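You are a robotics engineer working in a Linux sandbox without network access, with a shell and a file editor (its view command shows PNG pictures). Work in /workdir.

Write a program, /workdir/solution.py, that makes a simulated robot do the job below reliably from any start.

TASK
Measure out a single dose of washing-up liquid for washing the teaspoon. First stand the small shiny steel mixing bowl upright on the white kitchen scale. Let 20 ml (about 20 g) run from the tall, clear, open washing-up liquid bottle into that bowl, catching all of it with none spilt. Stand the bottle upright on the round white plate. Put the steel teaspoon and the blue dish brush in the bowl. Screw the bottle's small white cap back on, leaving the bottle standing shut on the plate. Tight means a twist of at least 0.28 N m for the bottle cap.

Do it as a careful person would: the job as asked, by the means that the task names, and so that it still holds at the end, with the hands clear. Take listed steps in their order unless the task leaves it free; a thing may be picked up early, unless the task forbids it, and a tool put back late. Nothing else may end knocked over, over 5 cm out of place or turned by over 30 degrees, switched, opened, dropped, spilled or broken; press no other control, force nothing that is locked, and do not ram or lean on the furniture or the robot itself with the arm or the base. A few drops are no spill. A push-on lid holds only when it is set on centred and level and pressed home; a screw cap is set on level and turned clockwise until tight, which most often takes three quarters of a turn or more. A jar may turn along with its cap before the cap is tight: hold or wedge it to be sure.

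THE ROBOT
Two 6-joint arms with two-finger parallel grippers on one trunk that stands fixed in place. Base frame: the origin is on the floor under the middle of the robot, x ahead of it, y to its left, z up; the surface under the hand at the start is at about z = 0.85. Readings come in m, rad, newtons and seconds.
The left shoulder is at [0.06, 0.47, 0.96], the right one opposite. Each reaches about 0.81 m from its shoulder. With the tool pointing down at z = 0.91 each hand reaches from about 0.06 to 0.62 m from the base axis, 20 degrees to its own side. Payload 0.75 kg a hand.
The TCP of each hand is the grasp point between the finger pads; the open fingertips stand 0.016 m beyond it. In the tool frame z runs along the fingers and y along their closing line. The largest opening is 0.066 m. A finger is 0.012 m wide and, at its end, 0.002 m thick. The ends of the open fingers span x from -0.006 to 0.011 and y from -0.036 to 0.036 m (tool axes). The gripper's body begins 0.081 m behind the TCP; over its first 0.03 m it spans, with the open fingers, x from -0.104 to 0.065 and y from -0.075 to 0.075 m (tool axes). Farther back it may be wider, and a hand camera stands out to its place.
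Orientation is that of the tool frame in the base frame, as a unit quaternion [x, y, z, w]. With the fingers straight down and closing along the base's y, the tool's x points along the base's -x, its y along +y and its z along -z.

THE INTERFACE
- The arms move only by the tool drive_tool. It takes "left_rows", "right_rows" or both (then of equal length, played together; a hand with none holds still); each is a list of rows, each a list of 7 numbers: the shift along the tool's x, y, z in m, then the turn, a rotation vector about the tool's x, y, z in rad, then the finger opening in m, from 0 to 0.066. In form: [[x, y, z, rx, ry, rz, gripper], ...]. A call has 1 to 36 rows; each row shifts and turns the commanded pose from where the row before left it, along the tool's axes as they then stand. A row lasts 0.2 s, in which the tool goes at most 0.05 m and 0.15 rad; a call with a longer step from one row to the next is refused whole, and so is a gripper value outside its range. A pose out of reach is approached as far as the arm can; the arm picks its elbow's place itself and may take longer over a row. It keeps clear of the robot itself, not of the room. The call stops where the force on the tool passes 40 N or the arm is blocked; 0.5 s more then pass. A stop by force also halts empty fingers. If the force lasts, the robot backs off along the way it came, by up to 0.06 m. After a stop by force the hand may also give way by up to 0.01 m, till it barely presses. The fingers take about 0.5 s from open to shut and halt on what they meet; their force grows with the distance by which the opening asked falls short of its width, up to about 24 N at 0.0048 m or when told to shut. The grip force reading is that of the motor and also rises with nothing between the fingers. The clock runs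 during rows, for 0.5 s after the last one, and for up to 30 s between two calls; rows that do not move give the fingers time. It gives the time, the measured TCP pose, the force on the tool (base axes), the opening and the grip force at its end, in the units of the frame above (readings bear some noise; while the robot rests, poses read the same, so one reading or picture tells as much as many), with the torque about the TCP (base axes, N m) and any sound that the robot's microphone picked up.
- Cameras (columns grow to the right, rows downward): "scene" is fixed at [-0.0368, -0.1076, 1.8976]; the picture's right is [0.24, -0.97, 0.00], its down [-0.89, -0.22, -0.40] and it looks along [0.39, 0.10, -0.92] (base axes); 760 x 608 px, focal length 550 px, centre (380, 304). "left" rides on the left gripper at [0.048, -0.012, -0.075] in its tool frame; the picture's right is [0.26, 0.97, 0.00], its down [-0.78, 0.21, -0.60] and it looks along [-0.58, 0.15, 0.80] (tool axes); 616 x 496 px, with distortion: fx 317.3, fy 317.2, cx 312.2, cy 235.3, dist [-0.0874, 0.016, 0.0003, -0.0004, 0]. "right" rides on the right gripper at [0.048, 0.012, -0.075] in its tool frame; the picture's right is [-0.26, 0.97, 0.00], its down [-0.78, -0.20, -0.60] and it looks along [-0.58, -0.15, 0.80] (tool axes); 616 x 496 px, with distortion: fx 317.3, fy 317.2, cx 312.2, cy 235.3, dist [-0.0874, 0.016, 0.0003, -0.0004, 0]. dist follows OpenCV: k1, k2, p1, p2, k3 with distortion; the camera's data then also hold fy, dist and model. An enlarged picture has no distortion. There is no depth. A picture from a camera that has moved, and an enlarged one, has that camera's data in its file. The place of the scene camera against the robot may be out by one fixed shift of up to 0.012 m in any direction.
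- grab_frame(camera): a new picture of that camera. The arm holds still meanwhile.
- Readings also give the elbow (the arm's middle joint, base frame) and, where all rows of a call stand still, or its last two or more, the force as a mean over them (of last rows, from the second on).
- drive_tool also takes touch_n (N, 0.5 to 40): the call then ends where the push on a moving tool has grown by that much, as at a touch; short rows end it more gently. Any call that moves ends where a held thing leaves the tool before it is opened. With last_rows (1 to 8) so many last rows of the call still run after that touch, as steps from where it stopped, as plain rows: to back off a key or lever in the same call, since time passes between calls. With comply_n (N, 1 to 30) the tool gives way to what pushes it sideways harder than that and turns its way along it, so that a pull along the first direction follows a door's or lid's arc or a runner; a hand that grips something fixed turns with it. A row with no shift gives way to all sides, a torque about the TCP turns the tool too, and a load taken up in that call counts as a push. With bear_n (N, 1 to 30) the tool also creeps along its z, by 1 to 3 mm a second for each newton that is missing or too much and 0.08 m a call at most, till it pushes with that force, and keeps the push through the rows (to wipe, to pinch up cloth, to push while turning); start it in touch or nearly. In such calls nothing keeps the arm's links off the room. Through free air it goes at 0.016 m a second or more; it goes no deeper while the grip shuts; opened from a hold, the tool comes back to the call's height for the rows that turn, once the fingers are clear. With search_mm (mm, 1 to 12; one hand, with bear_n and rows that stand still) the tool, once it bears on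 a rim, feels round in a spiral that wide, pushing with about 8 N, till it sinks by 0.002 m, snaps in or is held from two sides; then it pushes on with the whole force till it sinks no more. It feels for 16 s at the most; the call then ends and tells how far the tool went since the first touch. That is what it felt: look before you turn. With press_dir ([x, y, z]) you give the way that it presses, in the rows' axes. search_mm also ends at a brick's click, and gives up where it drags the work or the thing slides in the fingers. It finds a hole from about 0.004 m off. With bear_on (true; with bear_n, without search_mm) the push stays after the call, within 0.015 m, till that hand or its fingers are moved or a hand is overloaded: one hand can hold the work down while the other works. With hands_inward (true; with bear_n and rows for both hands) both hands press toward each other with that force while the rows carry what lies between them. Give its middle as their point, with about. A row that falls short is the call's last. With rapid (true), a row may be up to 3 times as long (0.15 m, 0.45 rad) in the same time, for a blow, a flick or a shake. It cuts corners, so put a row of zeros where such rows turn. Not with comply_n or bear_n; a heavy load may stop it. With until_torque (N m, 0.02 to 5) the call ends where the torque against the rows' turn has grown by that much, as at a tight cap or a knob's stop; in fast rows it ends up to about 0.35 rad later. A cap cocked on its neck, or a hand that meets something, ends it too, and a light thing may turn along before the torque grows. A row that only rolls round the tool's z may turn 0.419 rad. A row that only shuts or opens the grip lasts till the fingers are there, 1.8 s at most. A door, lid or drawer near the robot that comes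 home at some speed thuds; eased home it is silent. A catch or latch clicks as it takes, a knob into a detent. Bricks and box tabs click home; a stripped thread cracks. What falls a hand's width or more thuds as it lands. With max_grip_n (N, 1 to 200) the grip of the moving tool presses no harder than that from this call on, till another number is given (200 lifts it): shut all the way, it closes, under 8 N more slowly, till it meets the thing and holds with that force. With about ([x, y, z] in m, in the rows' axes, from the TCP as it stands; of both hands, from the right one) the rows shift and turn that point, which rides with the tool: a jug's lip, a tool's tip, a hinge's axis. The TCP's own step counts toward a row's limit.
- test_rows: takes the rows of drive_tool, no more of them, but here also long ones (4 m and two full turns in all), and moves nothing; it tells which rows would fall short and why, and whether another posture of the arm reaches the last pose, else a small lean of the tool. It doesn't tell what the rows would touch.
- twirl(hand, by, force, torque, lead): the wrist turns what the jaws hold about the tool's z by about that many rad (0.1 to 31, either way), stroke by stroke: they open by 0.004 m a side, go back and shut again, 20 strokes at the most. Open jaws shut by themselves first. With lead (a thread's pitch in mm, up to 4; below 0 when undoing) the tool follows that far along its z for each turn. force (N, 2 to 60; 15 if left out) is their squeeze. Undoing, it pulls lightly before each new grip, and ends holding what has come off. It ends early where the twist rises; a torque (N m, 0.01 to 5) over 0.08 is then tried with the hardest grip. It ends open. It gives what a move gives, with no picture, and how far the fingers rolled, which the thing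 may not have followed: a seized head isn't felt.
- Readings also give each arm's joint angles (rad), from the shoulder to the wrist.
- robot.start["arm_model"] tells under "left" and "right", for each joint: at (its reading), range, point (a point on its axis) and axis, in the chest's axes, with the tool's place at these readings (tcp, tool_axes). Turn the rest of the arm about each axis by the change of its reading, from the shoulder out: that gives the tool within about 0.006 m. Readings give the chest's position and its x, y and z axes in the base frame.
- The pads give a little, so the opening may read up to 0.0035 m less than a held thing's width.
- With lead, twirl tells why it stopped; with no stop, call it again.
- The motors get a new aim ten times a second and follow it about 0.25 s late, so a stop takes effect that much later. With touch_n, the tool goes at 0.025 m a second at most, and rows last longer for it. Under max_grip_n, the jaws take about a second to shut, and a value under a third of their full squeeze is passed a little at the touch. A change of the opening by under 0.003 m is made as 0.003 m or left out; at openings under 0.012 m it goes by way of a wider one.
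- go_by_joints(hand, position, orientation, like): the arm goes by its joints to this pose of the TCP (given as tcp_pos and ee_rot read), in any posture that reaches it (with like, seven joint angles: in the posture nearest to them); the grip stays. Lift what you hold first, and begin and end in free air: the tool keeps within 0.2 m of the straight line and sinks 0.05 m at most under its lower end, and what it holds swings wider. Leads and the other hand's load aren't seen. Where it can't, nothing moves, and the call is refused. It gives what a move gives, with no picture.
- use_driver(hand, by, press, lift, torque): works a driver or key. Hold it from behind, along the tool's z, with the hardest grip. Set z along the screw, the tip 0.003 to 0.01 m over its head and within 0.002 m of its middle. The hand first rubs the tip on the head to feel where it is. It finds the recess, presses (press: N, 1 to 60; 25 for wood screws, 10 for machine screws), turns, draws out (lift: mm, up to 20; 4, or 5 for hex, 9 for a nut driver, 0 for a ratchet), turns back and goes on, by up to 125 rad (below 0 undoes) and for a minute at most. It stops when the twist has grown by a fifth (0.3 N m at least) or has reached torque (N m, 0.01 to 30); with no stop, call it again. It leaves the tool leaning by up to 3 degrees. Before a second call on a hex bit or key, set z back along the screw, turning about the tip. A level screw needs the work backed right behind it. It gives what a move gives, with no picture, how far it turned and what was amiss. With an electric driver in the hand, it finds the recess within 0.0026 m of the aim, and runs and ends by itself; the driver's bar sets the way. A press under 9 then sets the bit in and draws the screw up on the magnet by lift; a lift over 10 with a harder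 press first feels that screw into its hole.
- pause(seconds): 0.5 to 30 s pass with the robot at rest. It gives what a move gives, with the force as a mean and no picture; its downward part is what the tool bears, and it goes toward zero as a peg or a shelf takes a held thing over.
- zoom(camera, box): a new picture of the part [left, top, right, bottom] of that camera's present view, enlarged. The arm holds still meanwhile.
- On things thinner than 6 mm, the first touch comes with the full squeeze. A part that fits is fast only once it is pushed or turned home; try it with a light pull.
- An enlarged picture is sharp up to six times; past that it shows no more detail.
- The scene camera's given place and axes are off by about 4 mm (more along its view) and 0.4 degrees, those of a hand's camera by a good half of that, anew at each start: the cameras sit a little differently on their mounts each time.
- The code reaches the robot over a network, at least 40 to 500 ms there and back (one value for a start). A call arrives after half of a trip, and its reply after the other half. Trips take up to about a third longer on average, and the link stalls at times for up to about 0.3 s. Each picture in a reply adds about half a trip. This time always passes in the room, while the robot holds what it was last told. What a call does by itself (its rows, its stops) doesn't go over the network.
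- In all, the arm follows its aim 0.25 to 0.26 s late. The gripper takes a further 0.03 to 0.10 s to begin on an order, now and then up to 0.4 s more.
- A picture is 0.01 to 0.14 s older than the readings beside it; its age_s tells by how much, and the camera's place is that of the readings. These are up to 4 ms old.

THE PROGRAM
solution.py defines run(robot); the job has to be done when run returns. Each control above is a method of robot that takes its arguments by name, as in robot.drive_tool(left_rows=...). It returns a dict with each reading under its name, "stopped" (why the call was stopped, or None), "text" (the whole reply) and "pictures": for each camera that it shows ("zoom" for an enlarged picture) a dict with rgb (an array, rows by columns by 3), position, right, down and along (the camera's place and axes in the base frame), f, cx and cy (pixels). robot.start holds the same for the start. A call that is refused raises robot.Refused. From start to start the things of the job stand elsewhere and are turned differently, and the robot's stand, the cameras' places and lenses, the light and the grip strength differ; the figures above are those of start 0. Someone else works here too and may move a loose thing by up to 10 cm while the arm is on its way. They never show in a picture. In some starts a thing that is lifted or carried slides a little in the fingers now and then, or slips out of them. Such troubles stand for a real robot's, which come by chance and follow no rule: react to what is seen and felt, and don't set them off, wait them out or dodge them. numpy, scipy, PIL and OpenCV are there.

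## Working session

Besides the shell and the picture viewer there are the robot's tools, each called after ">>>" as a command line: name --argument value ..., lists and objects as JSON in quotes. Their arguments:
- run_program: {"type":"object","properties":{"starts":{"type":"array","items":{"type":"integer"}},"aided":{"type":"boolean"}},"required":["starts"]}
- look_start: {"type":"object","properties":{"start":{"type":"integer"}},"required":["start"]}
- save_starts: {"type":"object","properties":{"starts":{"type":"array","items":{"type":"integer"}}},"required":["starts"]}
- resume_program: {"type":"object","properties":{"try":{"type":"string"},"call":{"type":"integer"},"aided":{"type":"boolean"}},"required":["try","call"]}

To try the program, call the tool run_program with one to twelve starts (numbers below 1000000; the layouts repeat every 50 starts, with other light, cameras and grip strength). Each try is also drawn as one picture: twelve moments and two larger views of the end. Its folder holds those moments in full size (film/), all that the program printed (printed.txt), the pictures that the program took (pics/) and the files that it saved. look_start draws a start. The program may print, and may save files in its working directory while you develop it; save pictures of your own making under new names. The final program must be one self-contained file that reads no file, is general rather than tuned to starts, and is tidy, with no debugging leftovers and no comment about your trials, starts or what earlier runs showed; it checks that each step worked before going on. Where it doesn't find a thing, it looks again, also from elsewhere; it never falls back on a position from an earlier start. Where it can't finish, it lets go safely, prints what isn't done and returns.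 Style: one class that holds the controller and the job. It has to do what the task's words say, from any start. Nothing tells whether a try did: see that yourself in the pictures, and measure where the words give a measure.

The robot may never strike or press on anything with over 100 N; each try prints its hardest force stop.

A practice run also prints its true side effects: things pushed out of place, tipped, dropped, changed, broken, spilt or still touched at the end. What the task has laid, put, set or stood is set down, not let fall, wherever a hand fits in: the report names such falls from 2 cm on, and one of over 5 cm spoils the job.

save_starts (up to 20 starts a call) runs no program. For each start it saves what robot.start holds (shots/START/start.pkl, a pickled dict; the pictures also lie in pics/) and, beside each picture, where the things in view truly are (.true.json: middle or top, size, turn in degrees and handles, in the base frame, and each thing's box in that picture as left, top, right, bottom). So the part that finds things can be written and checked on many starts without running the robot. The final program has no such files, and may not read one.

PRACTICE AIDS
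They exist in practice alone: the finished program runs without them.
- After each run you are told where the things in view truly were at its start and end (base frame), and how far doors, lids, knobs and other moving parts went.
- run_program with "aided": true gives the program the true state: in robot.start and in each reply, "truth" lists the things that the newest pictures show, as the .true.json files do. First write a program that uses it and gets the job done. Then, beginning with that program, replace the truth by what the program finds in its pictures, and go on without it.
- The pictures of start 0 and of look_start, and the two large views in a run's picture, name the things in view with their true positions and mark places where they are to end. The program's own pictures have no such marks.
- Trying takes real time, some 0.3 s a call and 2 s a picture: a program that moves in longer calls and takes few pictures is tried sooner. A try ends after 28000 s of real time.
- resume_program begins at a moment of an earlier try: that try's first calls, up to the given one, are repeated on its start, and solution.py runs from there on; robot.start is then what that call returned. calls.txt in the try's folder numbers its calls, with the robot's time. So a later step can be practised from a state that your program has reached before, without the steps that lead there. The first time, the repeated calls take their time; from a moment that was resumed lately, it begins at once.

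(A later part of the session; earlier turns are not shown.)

```bash
cd /workdir; cat src/f_job.py src/z_run.py
```

```text
    # ------------------------------------------------------------------ the steps of the job

    def survey(self):
        """Find the things and calibrate the cameras and the arms."""
        for hand in HANDS:
            self.park(hand)
        scale = self.find("scale")
        self.obstacles["rest"] = [(*self.spot(scale, [x, y, 0])[:2], radius, COUNTER + height) for x, y, radius, height in TAKEN]
        for name in ("bowl", "plate", "bottle"):
            self.find(name)
        self.draw_map()
        for hand in HANDS:
            self.calibrate(hand)
            self.park(hand)
        for name in ("scale", "bowl", "plate", "bottle", "brush", "spoon", "cap"):
            with contextlib.suppress(RuntimeError):
                self.find(name)

    def stand_bowl(self):
        """Take the bowl by its rim and stand it on the scale."""
        scale = self.found["scale"]

        def grips(bowl):
            toward = self.bearing(SHOULDER["left"] - bowl[:3])
            carried = self.about_z(self.bearing(SHOULDER["left"] - scale[:3]) - toward)
            for swing, lean, roll in itertools.product(np.arange(-60, 61, 15) * DEG, np.arange(-30, 31, 10) * DEG, (-90 * DEG, 90 * DEG)):
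                axes = self.tool(toward + swing + np.pi, 78 * DEG, roll) @ self.about_y(lean)
                rim = 0.099 * self.heading(toward + swing) + 0.09 * UP
                stretch = np.linalg.norm(scale[:3] + 0.05 * UP + carried @ (rim - HAND * axes[:, 2]) - SHOULDER["left"])
                yield (0.3 * abs(swing) + 0.5 * abs(lean) + 20 * max(stretch - 0.57, 0),
                       [(bowl[:3] + rim - 0.06 * axes[:, 2], axes), (bowl[:3] + rim, axes)])

        def settings():
            for aside, yaw in itertools.product((0, 0.008, 0.016), np.arange(-60, 61, 10) * DEG):
                point, axes = self.holding_at("left", self.spot(scale, [0, aside, PAN_HEIGHT]), self.found["bowl"][3] + yaw)
                yield 25 * aside + 0.2 * abs(yaw), [(point + 0.035 * UP, axes), (point, axes)]

        if self.apart(self.find("bowl"), scale) < 0.03:
            return
        self.move("left", *self.approach_open("left", "bowl", grips, 0.05), within=0.002)
        self.lift("left", "bowl", 0.055)
        over, (point, axes) = self.choose("left", settings(), ["scale"], from_here=True)[1]
        self.move("left", over, step=0.015)
        self.check_grip("left", "bowl")
        self.lower("left", point, axes, 0.018, 0.001)
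        self.let_go("left", 0.035, -0.06 * axes[:, 2])
        self.park("left")
        if self.apart(self.find("bowl"), scale) >= 0.03:
            raise RuntimeError("the bowl isn't on the scale")

    def work_place(self):
        """The nearest place for the plate at which the left hand reaches the bottle and the right one its neck."""
        plate, scale = self.found["plate"][:3], self.found["scale"]
        places = plate + np.array([[x, y, 0] for x in np.arange(-0.2, 0.051, 0.005) for y in np.arange(-0.1, 0.3, 0.005)])
        left, right = (np.linalg.norm((places - SHOULDER[hand])[:, :2], axis=1) for hand in HANDS)
        faults = (left - 0.785).clip(0) + (right - 0.4).clip(0) + (scale[0] + FRONT_EDGE + 0.05 - places[:, 0]).clip(0)
        for name in set(self.found) & set(self.obstacles) - {"plate"}:
            if self.apart(self.found[name], plate) > 0.06:
                posts = np.array(self.obstacles[name])
                room = (np.linalg.norm(places[:, None, :2] - posts[:, :2], axis=2) - posts[:, 2]).min(1)
                faults += 2 * (PLATE_RADIUS + 0.01 - room).clip(0)
        return places[np.argmin(np.linalg.norm(places - plate, axis=1) + 10 * faults)]

    def slide_plate(self, target):
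        """Push the plate, with the bottle on it, to a place with the two fingertips of the right hand."""
        def pushes(plate):
            toward = self.bearing(target - plate[:3])
            for pitch, roll in itertools.product((90, 82, 75, 68, 60, 52), (0, np.pi)):
                axes = self.tool(toward, pitch * DEG, roll)
                behind = (0.006 + self.tip_depth(axes, OPEN)) * UP - (0.102 + 0.01 * np.cos(pitch * DEG)) * self.heading(toward)
                start = plate[:3] + behind - 0.015 * self.heading(toward)
                yield 0.02 * (90 - pitch), [(start + 0.05 * UP, axes), (start, axes), (plate[:3] + behind, axes)]

        *way_down, (point, axes) = self.approach_open("right", "plate", pushes)
        way = target - self.found["plate"][:3]
        if self.plate_home is None:
            self.plate_home = self.found["plate"][:3]
        self.move("right", *way_down, within=0.003)
        self.move("right", (point + way, axes), step=0.005, free=False)
        for name in ("plate", "bottle") if self.found["bottle"][2] > COUNTER else ("plate",):
            self.note(name, self.found[name] + [*way, 0])
        back = -0.02 * self.heading(self.bearing(way))
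        self.move("right", (point + way + back, axes), (point + way + back + 0.05 * UP, axes))
        self.park("right")

    def drag_plate(self, target):
        """Draw the empty plate to a place with the two fingertips of the right hand in its well."""
        def grips(plate):
            toward = self.bearing(target - plate[:3])
            point = plate[:3] + 0.04 * self.heading(toward) + (PLATE_FLOOR + 0.018) * UP
            for roll in (0, np.pi):
                axes = self.tool(toward, np.pi / 2, roll)
                yield 0, [(point + 0.058 * UP, axes), (point, axes)]

        _, (point, axes) = self.approach_open("right", "plate", grips)
        way = target - self.found["plate"][:3]
        if self.plate_home is None:
            self.plate_home = self.found["plate"][:3]
        self.lower("right", point, axes, 0.012, 0.01)
        way += 0.012 * self.heading(self.bearing(way))
        self.move("right", (point - 0.008 * UP, axes), (point - 0.008 * UP + way, axes), step=0.005, free=False)
        self.note("plate", np.r_[target, 0])
        self.move("right", (point + 0.06 * UP + way, axes), free=False)
        self.park("right")

    def bring_plate_near(self):
        """Slide the plate to where both hands reach a bottle on it, if it stands too far off."""
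        for _ in range(3):
            if self.apart(self.find("plate"), self.work_place()) < 0.016:
                break
            (self.slide_plate if self.found["bottle"][2] > COUNTER else self.drag_plate)(self.work_place())

    def return_plate(self):
        """Slide the plate back to where it stood."""
        for _ in range(3):
            if self.plate_home is None or self.apart(self.find("plate"), self.plate_home) < 0.025:
                return
            self.find("bottle")
            self.slide_plate(self.plate_home)
        raise RuntimeError("the plate isn't back in its place")

    def cap_grips(self, cap, pitches=(90,)):
        toward = self.bearing(cap[:3] - SHOULDER["right"])
        for pitch, swing in itertools.product(pitches, np.array([0, -20, 20, -45, 45, -90, 90]) * DEG):
            axes = self.tool(toward + swing, pitch * DEG)
            point = cap[:3] + (0.005 + self.tip_depth(axes, 0.033)) * UP
            point -= (point[2] - cap[2] - 0.014) * np.tan((90 - pitch) * DEG) * self.heading(toward + swing)
            yield 0.02 * (90 - pitch) + 0.2 * abs(swing), [(point + 0.055 * UP, axes), (point, axes)]

    def handy(self, point):
        """Whether the right hand can take the cap from above at a point while the bottle stands on the plate."""
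        plate, shoulder = self.found["plate"][:3], SHOULDER["right"]
        swing = self.wrap(self.bearing(point - shoulder) - self.bearing(plate - shoulder))
        return 0.3 < self.apart(point, shoulder) < 0.54 and swing < -0.33 and self.apart(point, plate) > 0.145

    def lay_cap_ready(self):
        """Move the cap to the nearest handy place."""
        def settings():
            cap, scale = self.found["cap"], self.found["scale"]
            for x, y in itertools.product(np.arange(FRONT_EDGE + 0.06, FREE_DEPTH, 0.02), np.arange(-0.85, -0.25, 0.02)):
                target = self.spot(scale, [x, y, 0])
                if self.handy(target) and all(self.apart(target, post) > post[2] + 0.08 for post in self.obstacles["rest"]):
                    swing = self.bearing(target - SHOULDER["right"]) - self.bearing(cap[:3] - SHOULDER["right"])
                    point, axes = self.holding_at("right", target, cap[3] + swing)
                    yield 5 * self.apart(target, cap), [(point + 0.05 * UP, axes), (point, axes)]

        self.move("right", *self.approach_open("right", "cap", lambda cap: self.cap_grips(cap, (90, 80, 70, 60, 50))), within=0.0015)
        self.lift("right", "cap", 0.05)
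        over, (point, axes) = self.choose("right", settings(), ["counter"], from_here=True)[1]
        self.move("right", over, step=0.02)
        self.check_grip("right", "cap")
        self.lower("right", point, axes, 0.014, 0.003)
        self.let_go("right", 0.035, 0.055 * UP)
        self.find("cap", ("right", "scene"))
        self.park("right")

    def prepare(self):
        """Make room for the work with two hands before the bottle stands in the way."""
        self.bring_plate_near()
        if not self.handy(self.known("cap")[:3]):
            self.lay_cap_ready()

    @staticmethod
    def wrist_up(q):
        """Whether the wrist is bent the way that leaves its roll free for pouring."""
        return q[4] < 0

    def body_grips(self, bottle):
        for azimuth, height in itertools.product(bottle[3] + np.array([0, np.pi]), (0.15, 0.165)):
            axes = self.tool(azimuth, 0)
            point = bottle[:3] + height * UP + 0.004 * axes[:, 2]
            yield 20 * (height - 0.15), [(point - 0.095 * axes[:, 2], axes), (point, axes), (point + 0.06 * UP, axes)]

    def turn_bottle(self, yaw):
        """Turn the standing bottle toward having its length along yaw. Its neck is oval and falls in line with the fingers."""
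        def grips(bottle):
            neck, angle = bottle[:3] + (BOTTLE_HEIGHT - 0.009) * UP, self.wrap(yaw - bottle[3], np.pi)
            for end, askew, short, pitch in itertools.product((0, np.pi), *np.radians([(0, 20, 40, 55), (0, 10, 25, 45), (0, 10, 20, 30)])):
                first, last = (self.tool(bottle[3] + end + np.sign(angle) * turn, pitch) for turn in (askew, abs(angle) - short))
                if askew <= abs(angle) - short > 0.2:
                    yield (0.6 * askew + 3 * short + pitch,
                           [(neck - 0.07 * first[:, 2], first), (neck, first), (neck, last), (neck - 0.07 * last[:, 2], last)])

        ready, first, last, clear = self.approach_open("right", "bottle", grips, suits=self.wrist_up)
        self.move("right", ready, first, within=0.003)
        self.grasp("right", "neck")
        self.move("right", last, step=0.006, free=False)
        self.note("bottle", np.r_[self.found["bottle"][:3], self.bearing(last[1][:, 2])])
        self.let_go("right", OPEN, clear[0] - last[0])
        self.park("right")

    def take_bottle(self):
        """Take the bottle across its narrow side, having turned it first if that can't be reached."""
        for _ in range(3):
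            bottle = self.find("bottle")
            if self.can("right", self.body_grips(bottle), ["bottle"], self.wrist_up):
                break
            self.turn_bottle(self.bearing(bottle[:3] - SHOULDER["right"]))
        self.move("right", *self.approach_open("right", "bottle", self.body_grips, suits=self.wrist_up)[:2], within=0.002)
        self.lift("right", "bottle", 0.06)

    def watch_scale(self):
        """Point the left hand's camera at the display."""
        def stations():
            for side in (38, 25, 50, 10):
                toward = self.found["scale"][3] - side * DEG
                point = self.spot(self.found["scale"], DISPLAY) - 0.164 * self.heading(toward) + 0.16 * UP
                yield 0.01 * abs(side - 38), [(point, self.tool(toward, 80 * DEG))]

        self.grip["left"] = OPEN
        self.travel("left", self.choose("left", stations())[0])
        return self.grab("left")

    def pour(self, view, tilt):
        """Dip the tilted bottle again and again, as far as gives a few grams each time, until the scale shows the dose."""
        level, weight = self.joints("right")[5] + tilt, self.weigh(view)
        tilt, running = tilt + 12 * DEG, False
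        while weight < self.empty_weight + DOSE and tilt < 117 * DEG:
            self.check_grip("right", "bottle")
            dip, rest = (np.r_[self.joints("right")[:5], level - angle] for angle in (tilt, tilt - 7 * DEG))
            self.follow("right", self.sweep(self.joints("right"), dip, 0.09) + [dip] * 2 + [rest] * 4, free=False)
            gained = self.weigh(view, None if running else weight) - weight
            if gained < -5:
                raise RuntimeError("the bowl has left the scale")
            weight += gained
            flow = max(gained, 0) + (3 if gained > 0 and not running else 0)
            wanted = np.clip((self.empty_weight + DOSE - weight) / 2.2, 1, 3.5)
            tilt += DEG * (0.6 * (wanted ** 0.67 - flow ** 0.67) + 0.04 * gained)
            running |= gained > 0

    def dose(self):
        """Tip the bottle over the bowl while the left hand's camera reads the scale."""
        def pourings(bowl):
            length = BOTTLE_HEIGHT - self.held["right"][1][0]
            for azimuth in np.arange(-10, 61, 5) * DEG:
                point = bowl[:3] - (length + 0.025) * self.heading(azimuth + np.pi / 2) + 0.185 * UP
                poses = [(point + 0.01 * UP, self.tool(azimuth, 0))] + [(point, self.tool(azimuth, 0, -tilt * DEG)) for tilt in (70, 118)]
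                yield abs(azimuth - 15 * DEG), poses

        self.stand_bowl()
        self.take_bottle()
        upright, tipped, _ = self.approach("right", "bowl", pourings)
        if self.found["bowl"][2] == COUNTER:
            raise RuntimeError("the bowl has left the scale")
        view = self.watch_scale()
        if self.empty_weight is None:
            self.empty_weight = self.weigh(view)
        self.move("right", tipped, step=0.02, within=0.003)
        try:
            self.pour(view, 70 * DEG)
        finally:
            self.move("right", tipped, step=0.02, free=False)
            self.ask("pause", seconds=1.5)
            self.move("right", upright, step=0.02, free=False)
        weight = self.weigh(view)
        self.park("left")
        if weight < self.empty_weight + DOSE - 1:
            raise RuntimeError(f"only {weight - self.empty_weight} g ran from the bottle")
        self.weight = weight

    def bottle_on_plate(self):
        return self.apart(self.find("plate"), self.find("bottle")) < 0.03

    def stand_bottle(self):
        """Stand the bottle in the middle of the plate, its length toward the left arm as far as that goes."""
        def settings(plate):
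            wanted = self.bearing(plate[:3] - SHOULDER["left"])
            for yaw in np.arange(-180, 180, 5) * DEG:
                point, axes = self.holding_at("right", plate[:3] + PLATE_FLOOR * UP, yaw)
                yield 2 * abs(self.wrap(yaw - wanted, np.pi)), [(point + 0.06 * UP, axes), (point, axes)]

        if "right" not in self.held:
            if self.bottle_on_plate():
                return
            self.take_bottle()
        _, (point, axes) = self.approach("right", "plate", settings)
        self.check_grip("right", "bottle")
        self.lower("right", point, axes, 0.022, 0.016)
        self.let_go("right", OPEN, -0.085 * axes[:, 2], 0.17 * UP)
        self.park("right")
        if not self.bottle_on_plate():
            raise RuntimeError("the bottle isn't on the plate")

    def layings(self, bowl):
        """Ways to lay what the left hand holds in the bowl; the deeper it lies, the better."""
        _, offset, turn = self.held["left"]
        balls, count = self.gripper("left"), len(self.load["left"])
        draws = np.random.default_rng(0).uniform([-np.pi, -0.3, -1, -0.08, -0.03], [np.pi, 0.8, 1, 0.04, 0.03], (40000, 5))
        axes = Rotation.from_euler("ZYX", draws[:, :3]).as_matrix() @ turn.T
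        points = Rotation.from_euler("z", draws[:, :1]).apply(np.c_[draws[:, 3:], 0 * draws[:, 0]]) - axes @ offset
        middles = points[:, None] + balls[:, :3] @ axes.transpose(0, 2, 1)
        across, wall = np.linalg.norm(middles[..., :2], axis=2), np.linspace(0, BOWL_RADIUS, 200)
        needs = []
        for k, radius in enumerate(balls[:, 3] + np.where(np.arange(len(balls)) < count + 2, 0.003, 0.009)):
            far = np.linspace(0, 0.2, 200)[:, None]
            rests = np.interp(wall, *BOWL_INSIDE) + np.sqrt((radius ** 2 - (far - wall) ** 2).clip(0))
            needs.append(np.interp(across[:, k], far[:, 0], (rests * (np.abs(far - wall) < radius)).max(1)) - middles[:, k, 2])
        points[:, 2] += np.max(needs, axis=0)
        costs = 60 * (2 * np.max(needs, axis=0) - np.max(needs[:count], axis=0) + middles[:, :count, 2].mean(1))
        points += bowl[:3]
        good = (across[:, count - 1] < 0.09) & ((across[:, :count] < BOWL_RADIUS) | (middles[:, :count, 0] > 0.02)).all(1)
        good &= np.linalg.norm(points + 0.05 * UP - HAND * axes[:, :, 2] - SHOULDER["left"], axis=1) < 0.615
        for k in np.nonzero(good)[0]:
            back = 0.05 * UP - 0.03 * self.heading(self.bearing(bowl[:3] - SHOULDER["left"]))
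            yield costs[k], [(points[k] + back + 0.03 * UP, axes[k]), (points[k] + 0.015 * UP, axes[k]), (points[k], axes[k])]

    def bowl_has_gained(self):
        """Whether the scale shows that something has come into the bowl since it was last read."""
        before, self.weight = self.weight, self.weigh(self.watch_scale())
        self.park("left")
        return self.weight > before + 4

    def put_in_bowl(self, name, along, above, slant, opening):
        """Take the spoon or the brush by its handle and lay it in the bowl."""
        def grips(thing):
            for end, lean, cant, inward in itertools.product((0, np.pi), np.arange(-30, 31, 10) * DEG, np.arange(-24, 25, 6) * DEG, (0, 0.014, 0.028)):
                axes = self.tool(thing[3] + end, np.pi / 2 - lean) @ self.turn([cant, 0, 0])
                tips = self.spot(thing, [along + inward, 0, 0.008])
                point = self.at_height(tips - 0.008 * axes[:, 2] - 0.002 * axes[:, 0], COUNTER + above + self.tip_depth(axes, opening))
                cost = abs(lean * np.cos(end) - slant) + 4 * abs(cant) + 1.5 * (end == 0 and min(lean, slant) < 0) + 40 * inward
                yield cost, [(point + 0.055 * UP, axes), (point, axes)]

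        if self.weight is None:
            raise RuntimeError("the dose has to come first")
        if name in self.taken_at and self.bowl_has_gained():
            return
        self.find(name)
        ready, (point, axes) = self.approach_open("left", name, grips)
        self.grip["left"] = opening
        self.move("left", ready, (point + 0.014 * UP, axes))
        self.lower("left", point, axes, 0.012, 0.012 if above == 0 else 0.001)
        self.lift("left", name, 0.06)
        poses = self.approach("left", "bowl", self.layings, ["scale", "spoon"])
        self.check_grip("left", name)
        self.move("left", *poses, step=0.01, within=0.003)
        self.check_grip("left", name)
        balls = self.body("left", self.joints("left"))[:len(self.load["left"])]
        self.part_with("left")
        self.obstacles[name] = np.c_[balls[:, :2], balls[:, 3] + 0.03, balls[:, 2] + balls[:, 3] + 0.01]
        self.fingers("left", self.gap("left") + 0.016)
        self.move("left", *poses[1::-1], free=False)
        if not self.bowl_has_gained():
            raise RuntimeError(f"the {name} isn't in the bowl")

    def put_spoon_in(self):
        self.put_in_bowl("spoon", along=-0.04, above=0, slant=30 * DEG, opening=0.025)

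    def put_brush_in(self):
        self.put_in_bowl("brush", along=-0.01, above=0.007, slant=-20 * DEG, opening=0.045)

    def face_bottle(self):
        """Have the bottle's length point to the left arm."""
        for turns_left in (2, 1, 0):
            bottle = self.find("bottle")
            wanted = self.bearing(bottle[:3] - SHOULDER["left"])
            if not turns_left or abs(self.wrap(bottle[3] - wanted, np.pi)) < 24 * DEG:
                return
            self.turn_bottle(wanted)

    def steady_bottle(self):
        """Hold the standing bottle with the left hand."""
        def grips(bottle):
            toward = self.bearing(bottle[:3] - SHOULDER["left"])
            askew = self.wrap(bottle[3] - toward, np.pi)
            for share, short in itertools.product((1, 0.75, 0.5, 0.25), (0, 0.005, 0.01, 0.015)):
                axes = self.tool(toward + share * askew, 0)
                point = bottle[:3] + 0.125 * UP - short * axes[:, 2]
                yield 3 * (1 - share) * abs(askew) + 30 * short, [(point - 0.085 * axes[:, 2], axes), (point, axes)]

        self.move("left", *self.approach_open("left", "bottle", grips, suits=lambda q: abs(q[3]) < 1.7), step=0.008, within=0.0015)
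        self.grasp("left", "bottle")

    def top_of_bottle(self):
        """Roughly where the mouth of the held bottle is. The bottle leans as it is shifted, so its top moves most."""
        standing = self.found["bottle"]
        fit, held = self.locate("bottle", self.cameras["scene"], standing)
        return standing[:3] + BOTTLE_HEIGHT * UP + (1.35 * (held - standing)[:3] if fit > CERTAIN["bottle"] else 0)

    def over_neck(self):
        """The axes of the right tool at the start of a stroke."""
        return self.tool(self.bearing(self.found["bottle"][:3] - SHOULDER["right"]), np.pi / 2, -2.85)

    def set_cap_on(self):
        """Fetch the cap and let it down over the neck."""
        mouth, axes = self.top_of_bottle(), self.over_neck()
        self.move("right", *self.approach_open("right", "cap", self.cap_grips), within=0.001)
        self.lift("right", "cap", 0.05)
        beside = mouth + 0.018 * UP - axes @ (self.held["right"][1] + [0.03, 0, 0])
        self.travel("right", self.choose("right", [(0, [(beside, axes)])], ["bottle"])[0])
        for _ in range(3):
            self.check_grip("right", "cap")
            self.held["right"] = "cap", self.find_held_cap(), axes.T
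            mouth = self.find_mouth(mouth, axes)
            point = self.holding_at("right", mouth, 0)[0]
            self.move("right", (point + 0.014 * UP, axes), step=0.01)
            self.move("right", (point + 0.006 * UP, axes), step=0.005, within=0.001)
            self.lower("right", point - CAP_DEPTH * UP, axes, CAP_DEPTH + 0.006, 0.01)
            if self.pose("right")[0][2] > point[2] - 0.6 * CAP_DEPTH:
                self.roll("right", 0, bear_n=8, search_mm=6)
            if self.pose("right")[0][2] < point[2] - 0.6 * CAP_DEPTH:
                return self.part_with("right")
            self.move("right", (point + 0.018 * UP, axes), step=0.006, free=False)
        raise RuntimeError("the cap doesn't go over the neck")

    def regrip_cap(self):
        """Take the cap on the neck in the middle of the fingers, with the wrist rolled back, and bear on it a little."""
        point, axes = self.found["cap"][:3] + 0.019 * UP, self.over_neck()
        if self.grip["right"] == 0:
            self.fall_in_step("right")
            self.fingers("right", self.gap("right") + 0.016)
            self.follow("right", self.sweep(self.joints("right"), np.r_[self.joints("right")[:5], -2.85], 0.14))
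        else:
            self.travel("right", self.choose("right", [(0, [(point + 0.045 * UP, axes), (point, axes)])], ["bottle", "cap"])[0])
        self.move("right", (point, axes), within=0.001)
        self.grasp("right", "cap")
        self.move("right", (point - 0.006 * UP, axes), free=False)

    def tighten_cap(self):
        """Turn the cap clockwise, stroke by stroke, until the twist is well past tight or the fingers slip on it."""
        readings, twists = [], np.zeros(1)
        for _ in range(3):
            self.regrip_cap()
            while self.joints("right")[5] < 2.7:
                self.roll("right", 0.07 if twists[-1] > 0.08 else 0.2)
                self.check_grip("right", "cap")
                readings.append(self.reading["right_ft_torque"][2])
                twists = readings - np.median(readings[:9])
                if twists[-1] > TIGHT + 0.2 or (twists.max() > TIGHT + 0.02 and twists.argmax() < len(twists) - 4):
                    return
        raise RuntimeError("the cap doesn't get tight")

    def shut_bottle(self):
        """Screw the cap on with the right hand while the left one keeps the bottle from turning."""
        if not (self.cap_tight and self.cap_on()):
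            self.stand_bottle()
            self.bring_plate_near()
            if not self.cap_on() and not self.can("right", self.cap_grips(self.known("cap")), ["cap", "counter"]):
                self.lay_cap_ready()
            self.face_bottle()
            self.steady_bottle()
            if not self.cap_on() or self.find("cap")[2] == COUNTER:
                self.set_cap_on()
            self.tighten_cap()
            self.cap_tight, sideways = True, 0.05 * self.pose("right")[1][:, 0]
            self.let_go("right", OPEN, 0.045 * UP, 0.02 * UP + sideways, 0.02 * UP - sideways)
            self.park("right")
            self.let_go("left", OPEN, -0.085 * self.pose("left")[1][:, 2])
            self.park("left")
        if not self.bottle_on_plate() or self.find("cap")[2] == COUNTER:
            raise RuntimeError("the bottle doesn't stand shut on the plate")

    # ------------------------------------------------------------------ the whole job

    def attempt(self, step):
        """Try a step up to three times, clearing the hands after each mishap. Gives the last mishap, or None."""
        for _ in range(3):
            try:
                return step()
            except (RuntimeError, self.robot.Refused) as trouble:
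                mishap = str(trouble)
            for hand in 2 * HANDS[::-1]:
                with contextlib.suppress(RuntimeError, self.robot.Refused):
                    self.clear(hand)
        return mishap

    def do(self):
        """Do the steps in their order, and print those that couldn't be done."""
        mishap = self.attempt(self.survey)
        if mishap:
            print(f"Nothing is done: {mishap}.")
            return
        for step, words in ((self.stand_bowl, "stand the bowl on the scale"), (self.prepare, None),
                            (self.dose, "dose the liquid"), (self.stand_bottle, "stand the bottle on the plate"),
                            (self.put_spoon_in, "put the spoon in the bowl"), (self.put_brush_in, "put the brush in the bowl"),
                            (self.shut_bottle, "screw the cap on"), (self.return_plate, "slide the plate back")):
            mishap = self.attempt(step)
            if mishap and words:
                print(f"Not done: {words}, as {mishap}.")


def run(robot):
    Job(robot).do()
```

```bash
cd /workdir; cat dev/hooks.py; cat mk.sh; cat dev/off.py; ls dev tmp runs | head -150
```

```text
import pickle, time, os, json, traceback
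np.set_printoptions(precision=4, suppress=True, linewidth=220)
NAMES={'scale':'kitchen scale pan','plate':'side plate','bowl':'steel mixing bowl','bottle':'washing-up liquid bottle','cap':'bottle cap','spoon':'teaspoon','brush':'dish brush'}
class Dev(Job):
    def __init__(s, robot, state=None):
        s.lf=open('log.txt','w'); s.nv=0; s.truth={}; s.now={}; s.t0=time.time(); s.ncall=0; s.notes=[]; s.skip=0; s.nstep=0
        if state:
            s.robot=robot; s.reading=dict(robot.start); s.__dict__.update(pickle.load(open('/workdir/runs/'+state+'.pkl','rb'))); s.skip=s.nstep; s.nstep=0; s.notes=[]
        else: super().__init__(robot); s.note_truth(robot.start)
    def log(s,*a):
        print('[%d %.1f r%.0f]'%(s.ncall,s.reading['time_s'],time.time()-s.t0),*a,file=s.lf); s.lf.flush()
    def note_truth(s,o):
        t=o.get('truth') or []
        if isinstance(t,dict): t=t.get('things',[])
        s.now={a['name']:a for a in t}; s.truth.update(s.now)
    def ask(s,control,**k):
        try: o=super().ask(control,**k)
        except s.robot.Refused as e: s.ncall+=1; s.log('REFUSED',control,str(e)[:300]); raise
        s.ncall+=1
        if control in('grab_frame','zoom'): s.note_truth(o)
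        extra={a:b for a,b in k.items() if not a.endswith('rows') and a not in('position','orientation','like','box','camera')}
        if o.get('stopped'): s.notes.append('stop@%d'%s.ncall)
        if o.get('stopped') or (extra and control not in('go_by_joints','pause')): s.log('   call',control,extra,'stopped:',str(o.get('stopped'))[:100],'|',' ; '.join(l for l in o['text'].split('\n') if not l.startswith(('left','right','time_s','chest','truth','stopped')))[:300])
        for l in o['text'].split('\n'):
            if 'sound' in l.lower() or 'heard' in l.lower() or 'microphone' in l.lower(): s.log('SOUND',l[:200])
        return o
    def view(s,camera,picture):
        v=super().view(camera,picture); s.nv+=1; v['n']=s.nv; v['file']='v%03d_%s.pkl'%(s.ncall,camera); s.lastfile=v['file']
        if picture is (s.robot.start.get('pictures') or {}).get(camera): return v
        pickle.dump(dict(view=v,errors=s.errors.copy(),truth=s.now,all=dict(s.truth),found=dict(s.found),obstacles=dict(s.obstacles),held=dict(s.held),load=dict(s.load),grip=dict(s.grip),reading={k:a for k,a in s.reading.items() if k not in('pictures','arm_model','text','truth')}),open(v['file'],'wb'))
        return v
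    def state(s,h,aim=None):
        p,R=s.pose(h); L=s.reading
        e='' if aim is None else 'err %s %s'%(((p-aim[0])*1e3).round(1),(s.turn_vector(R@aim[1].T)/DEG).round(1))
        return '%s p %s %s q %s F %s T %s gap %.4f %.0f'%(h[0],p,e,s.joints(h).round(2),L[h+'_wrist_force'],L[h+'_ft_torque'],L[h+'_finger_gap'],L[h+'_grasp_force'])
    def drive(s,h,path,*a,**k):
        r=super().drive(h,path,*a,**k); s.log('  drive',len(path),s.state(h,s.forward(h,path[-1]))); return r
    def choose(s,h,options,*a,**k):
        t=time.time(); options=list(options)
        try: q,poses=super().choose(h,options,*a,**k)
        except RuntimeError: s.log('  choose NONE of',len(options),'%.1fs'%(time.time()-t)); raise
        s.log('  choose cost %.2f best %.2f'%(next(c for c,p in options if p is poses),min(c for c,p in options)),len(options),'q',q.round(2),'room %.3f'%s.clearance(h,s.trace(h,poses,q) or [q],a[0] if a else ()),'%.1fs'%(time.time()-t)); return q,poses
    def fingers(s,h,o):
        super().fingers(h,o); s.log('  fingers',round(o,4),s.state(h))
    def learn_from(s,v):
        t=time.time(); r=super().learn_from(v); e=s.errors; k=6+12*HANDS.index(v['camera'])
        s.log('learn',v['camera'],r,[(len(a[1]),round(float(np.abs(s.mark_misses(a,e)).mean()),2)) for a in s.sightings[-4:]] if r else '','scene',(e[:3]/DEG).round(2),(e[3:6]*1e3).round(1),'zeros',(e[k:k+6]/DEG).round(2),'mount',(e[k+6:k+9]/DEG).round(2),(e[k+9:k+12]*1e3).round(1),'%.1fs'%(time.time()-t)); return r
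    def off(s,name,p):
        t=s.now.get(NAMES[name])
        if not t: return ''
        c=t.get('centre') or t['top']
        return 'off %s %s'%(((p[:2]-c[:2])*1e3).round(1),'%.1f'%(s.wrap(p[3]-t['yaw']*DEG,PERIODS[name])/DEG) if len(p)>3 and name in('bottle','spoon','brush') else '')
    def locate(s,name,view,near):
        t=time.time(); f,p=super().locate(name,view,near)
        s.log('LOCATE',name,view['camera'],'fit %.2f'%f,'OK' if f>CERTAIN[name] else 'LOW',p,'moved %.1f'%(s.apart(p,near)*1e3),s.off(name,p),s.lastfile,'%.1fs'%(time.time()-t)); return f,p
    def search(s,name,camera):
        s.log('SEARCH',name,camera)
        if s.nstep>1: s.notes.append('search:%s/%s'%(name,camera))
        return super().search(name,camera)
    def tell(s,*names):
        s.log('   TRUTH',[(n,[s.truth.get(NAMES[n],{}).get(k) for k in('centre','yaw','tilt')],NAMES[n] in s.now) for n in names])
    def find_mouth(s,rough,axes):
        m=super().find_mouth(rough,axes); s.log('MOUTH rough',rough,'standing',s.found['bottle'],'found',m,s.off('bottle',m),s.lastfile); s.tell('bottle','cap'); return m
    def find_held_cap(s):
        o=super().find_held_cap(); p,R=s.pose('right'); s.log('HELDCAP',o,'planned',s.held['right'][1],s.off('cap',p+R@o),s.lastfile); return o
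    def weigh(s,view,last=None):
        w=super().weigh(view,last); s.log('WEIGH',w,'q6 %.2f'%(s.joints('right')[5]/DEG)); return w
    def roll(s,h,a,**k):
        super().roll(h,a,**k); s.log('ROLL %.2f'%a,'q6 %.2f'%s.joints(h)[5],'Tz %.2f left %.2f'%(s.reading['right_ft_torque'][2],s.reading['left_ft_torque'][2]),'p',s.pose(h)[0],'gap %.4f'%s.gap(h))
        if k: s.notes.append('spiral')
    def regrip_cap(s):
        s.log('REGRIP'); super().regrip_cap()
    def clear(s,h):
        try: super().clear(h)
        except Exception as e: s.log('CLEAR FAILED',h,traceback.format_exc()); s.notes.append('clearfail'); raise
    def attempt(s,step):
        s.nstep+=1
        if s.nstep<=s.skip: return None
        def logged():
            s.log('==== STEP',step.__name__)
            try: return step()
            except Exception as e:
                s.log('MISHAP',step.__name__,traceback.format_exc()); s.notes.append('%s@%d:%s'%(step.__name__,s.ncall,str(e)[:50])); raise
        r=super().attempt(logged)
        d={k:v for k,v in s.__dict__.items() if k not in('robot','lf','reading','t0')}
        pickle.dump(d,open('state_%s.pkl'%step.__name__,'wb')); s.log('SAVED',step.__name__,'at call',s.ncall)
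        return r
    def do(s):
        try: super().do()
        finally: print('g',s.weight,s.empty_weight,' '.join(s.notes)[:400]); s.log('END',s.notes)
#!/bin/bash
cd /workdir; cat src/[a-y]_*.py > tmp/core.py
if [ -n "$1" ]; then cat tmp/core.py dev/hooks.py dev/$1.py > solution.py; else cat tmp/core.py src/z_run.py > solution.py; fi
python3 -m py_compile solution.py && wc -l solution.py
"""offline helpers: a Job without a robot"""
import sys,glob,pickle,numpy as np,cv2,os,time
sys.path.insert(0,'/workdir')
from tools_mont import load,truth,mont
src=''.join(open(f).read() for f in sorted(glob.glob('/workdir/src/[a-y]_*.py')))
open('/workdir/tmp/core_mod.py','w').write(src); sys.path.insert(0,'/workdir/tmp')
from core_mod import *
np.set_printoptions(precision=4, suppress=True, linewidth=220)
class NoRobot:
    class Refused(Exception): pass
    def __init__(s,start): s.start=start
def job(i=0): return Job(NoRobot(load(i)))
def P(f): return pickle.load(open(f,'rb'))
def show(im,name='m'): cv2.imwrite('/workdir/tmp/%s.png'%name,np.ascontiguousarray(im[...,::-1] if im.ndim==3 else im))
dev:
base.py
cal.py
cases.py
e1.py
e2.py
e3.py
e4.py
e5.py
e6.py
hooks.py
mock.py
off.py
reg.py
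vis.py
why.py
x1.py
x2.py
x3.py
x4.py
x5.py
x6.py
x7.py
x8.py

runs:
003_start0
004_start0
005_start22
006_start22
007_start2
007_start28
007_start30
008_start2
009_start5
010_start5
011_start5
012_start5
013_start5
014_start5
015_start5
016_start5
017_start0
017_start13
017_start4
017_start8
018_start1
018_start10
018_start18
018_start19
018_start25
018_start28
018_start50
018_start58
018_start63
018_start9
021_start0
021_start1
021_start13
021_start18
021_start19
021_start25
021_start28
021_start32
021_start67
021_start8

tmp:
1.txt
a.py
a1.py
a2.py
a3.py
a4.py
a5.py
bottle.png
cap.png
cap.txt
core.py
core_mod.py
dbg.py
m.png
m0.png
m1.png
m2.png
off.pkl
opt.py
opt2.py
sp.py
sp2.py
src_before_rewrite
srch.py
t1.py
t2.py
t3.py
t4.py
t5.py
t6.py
```

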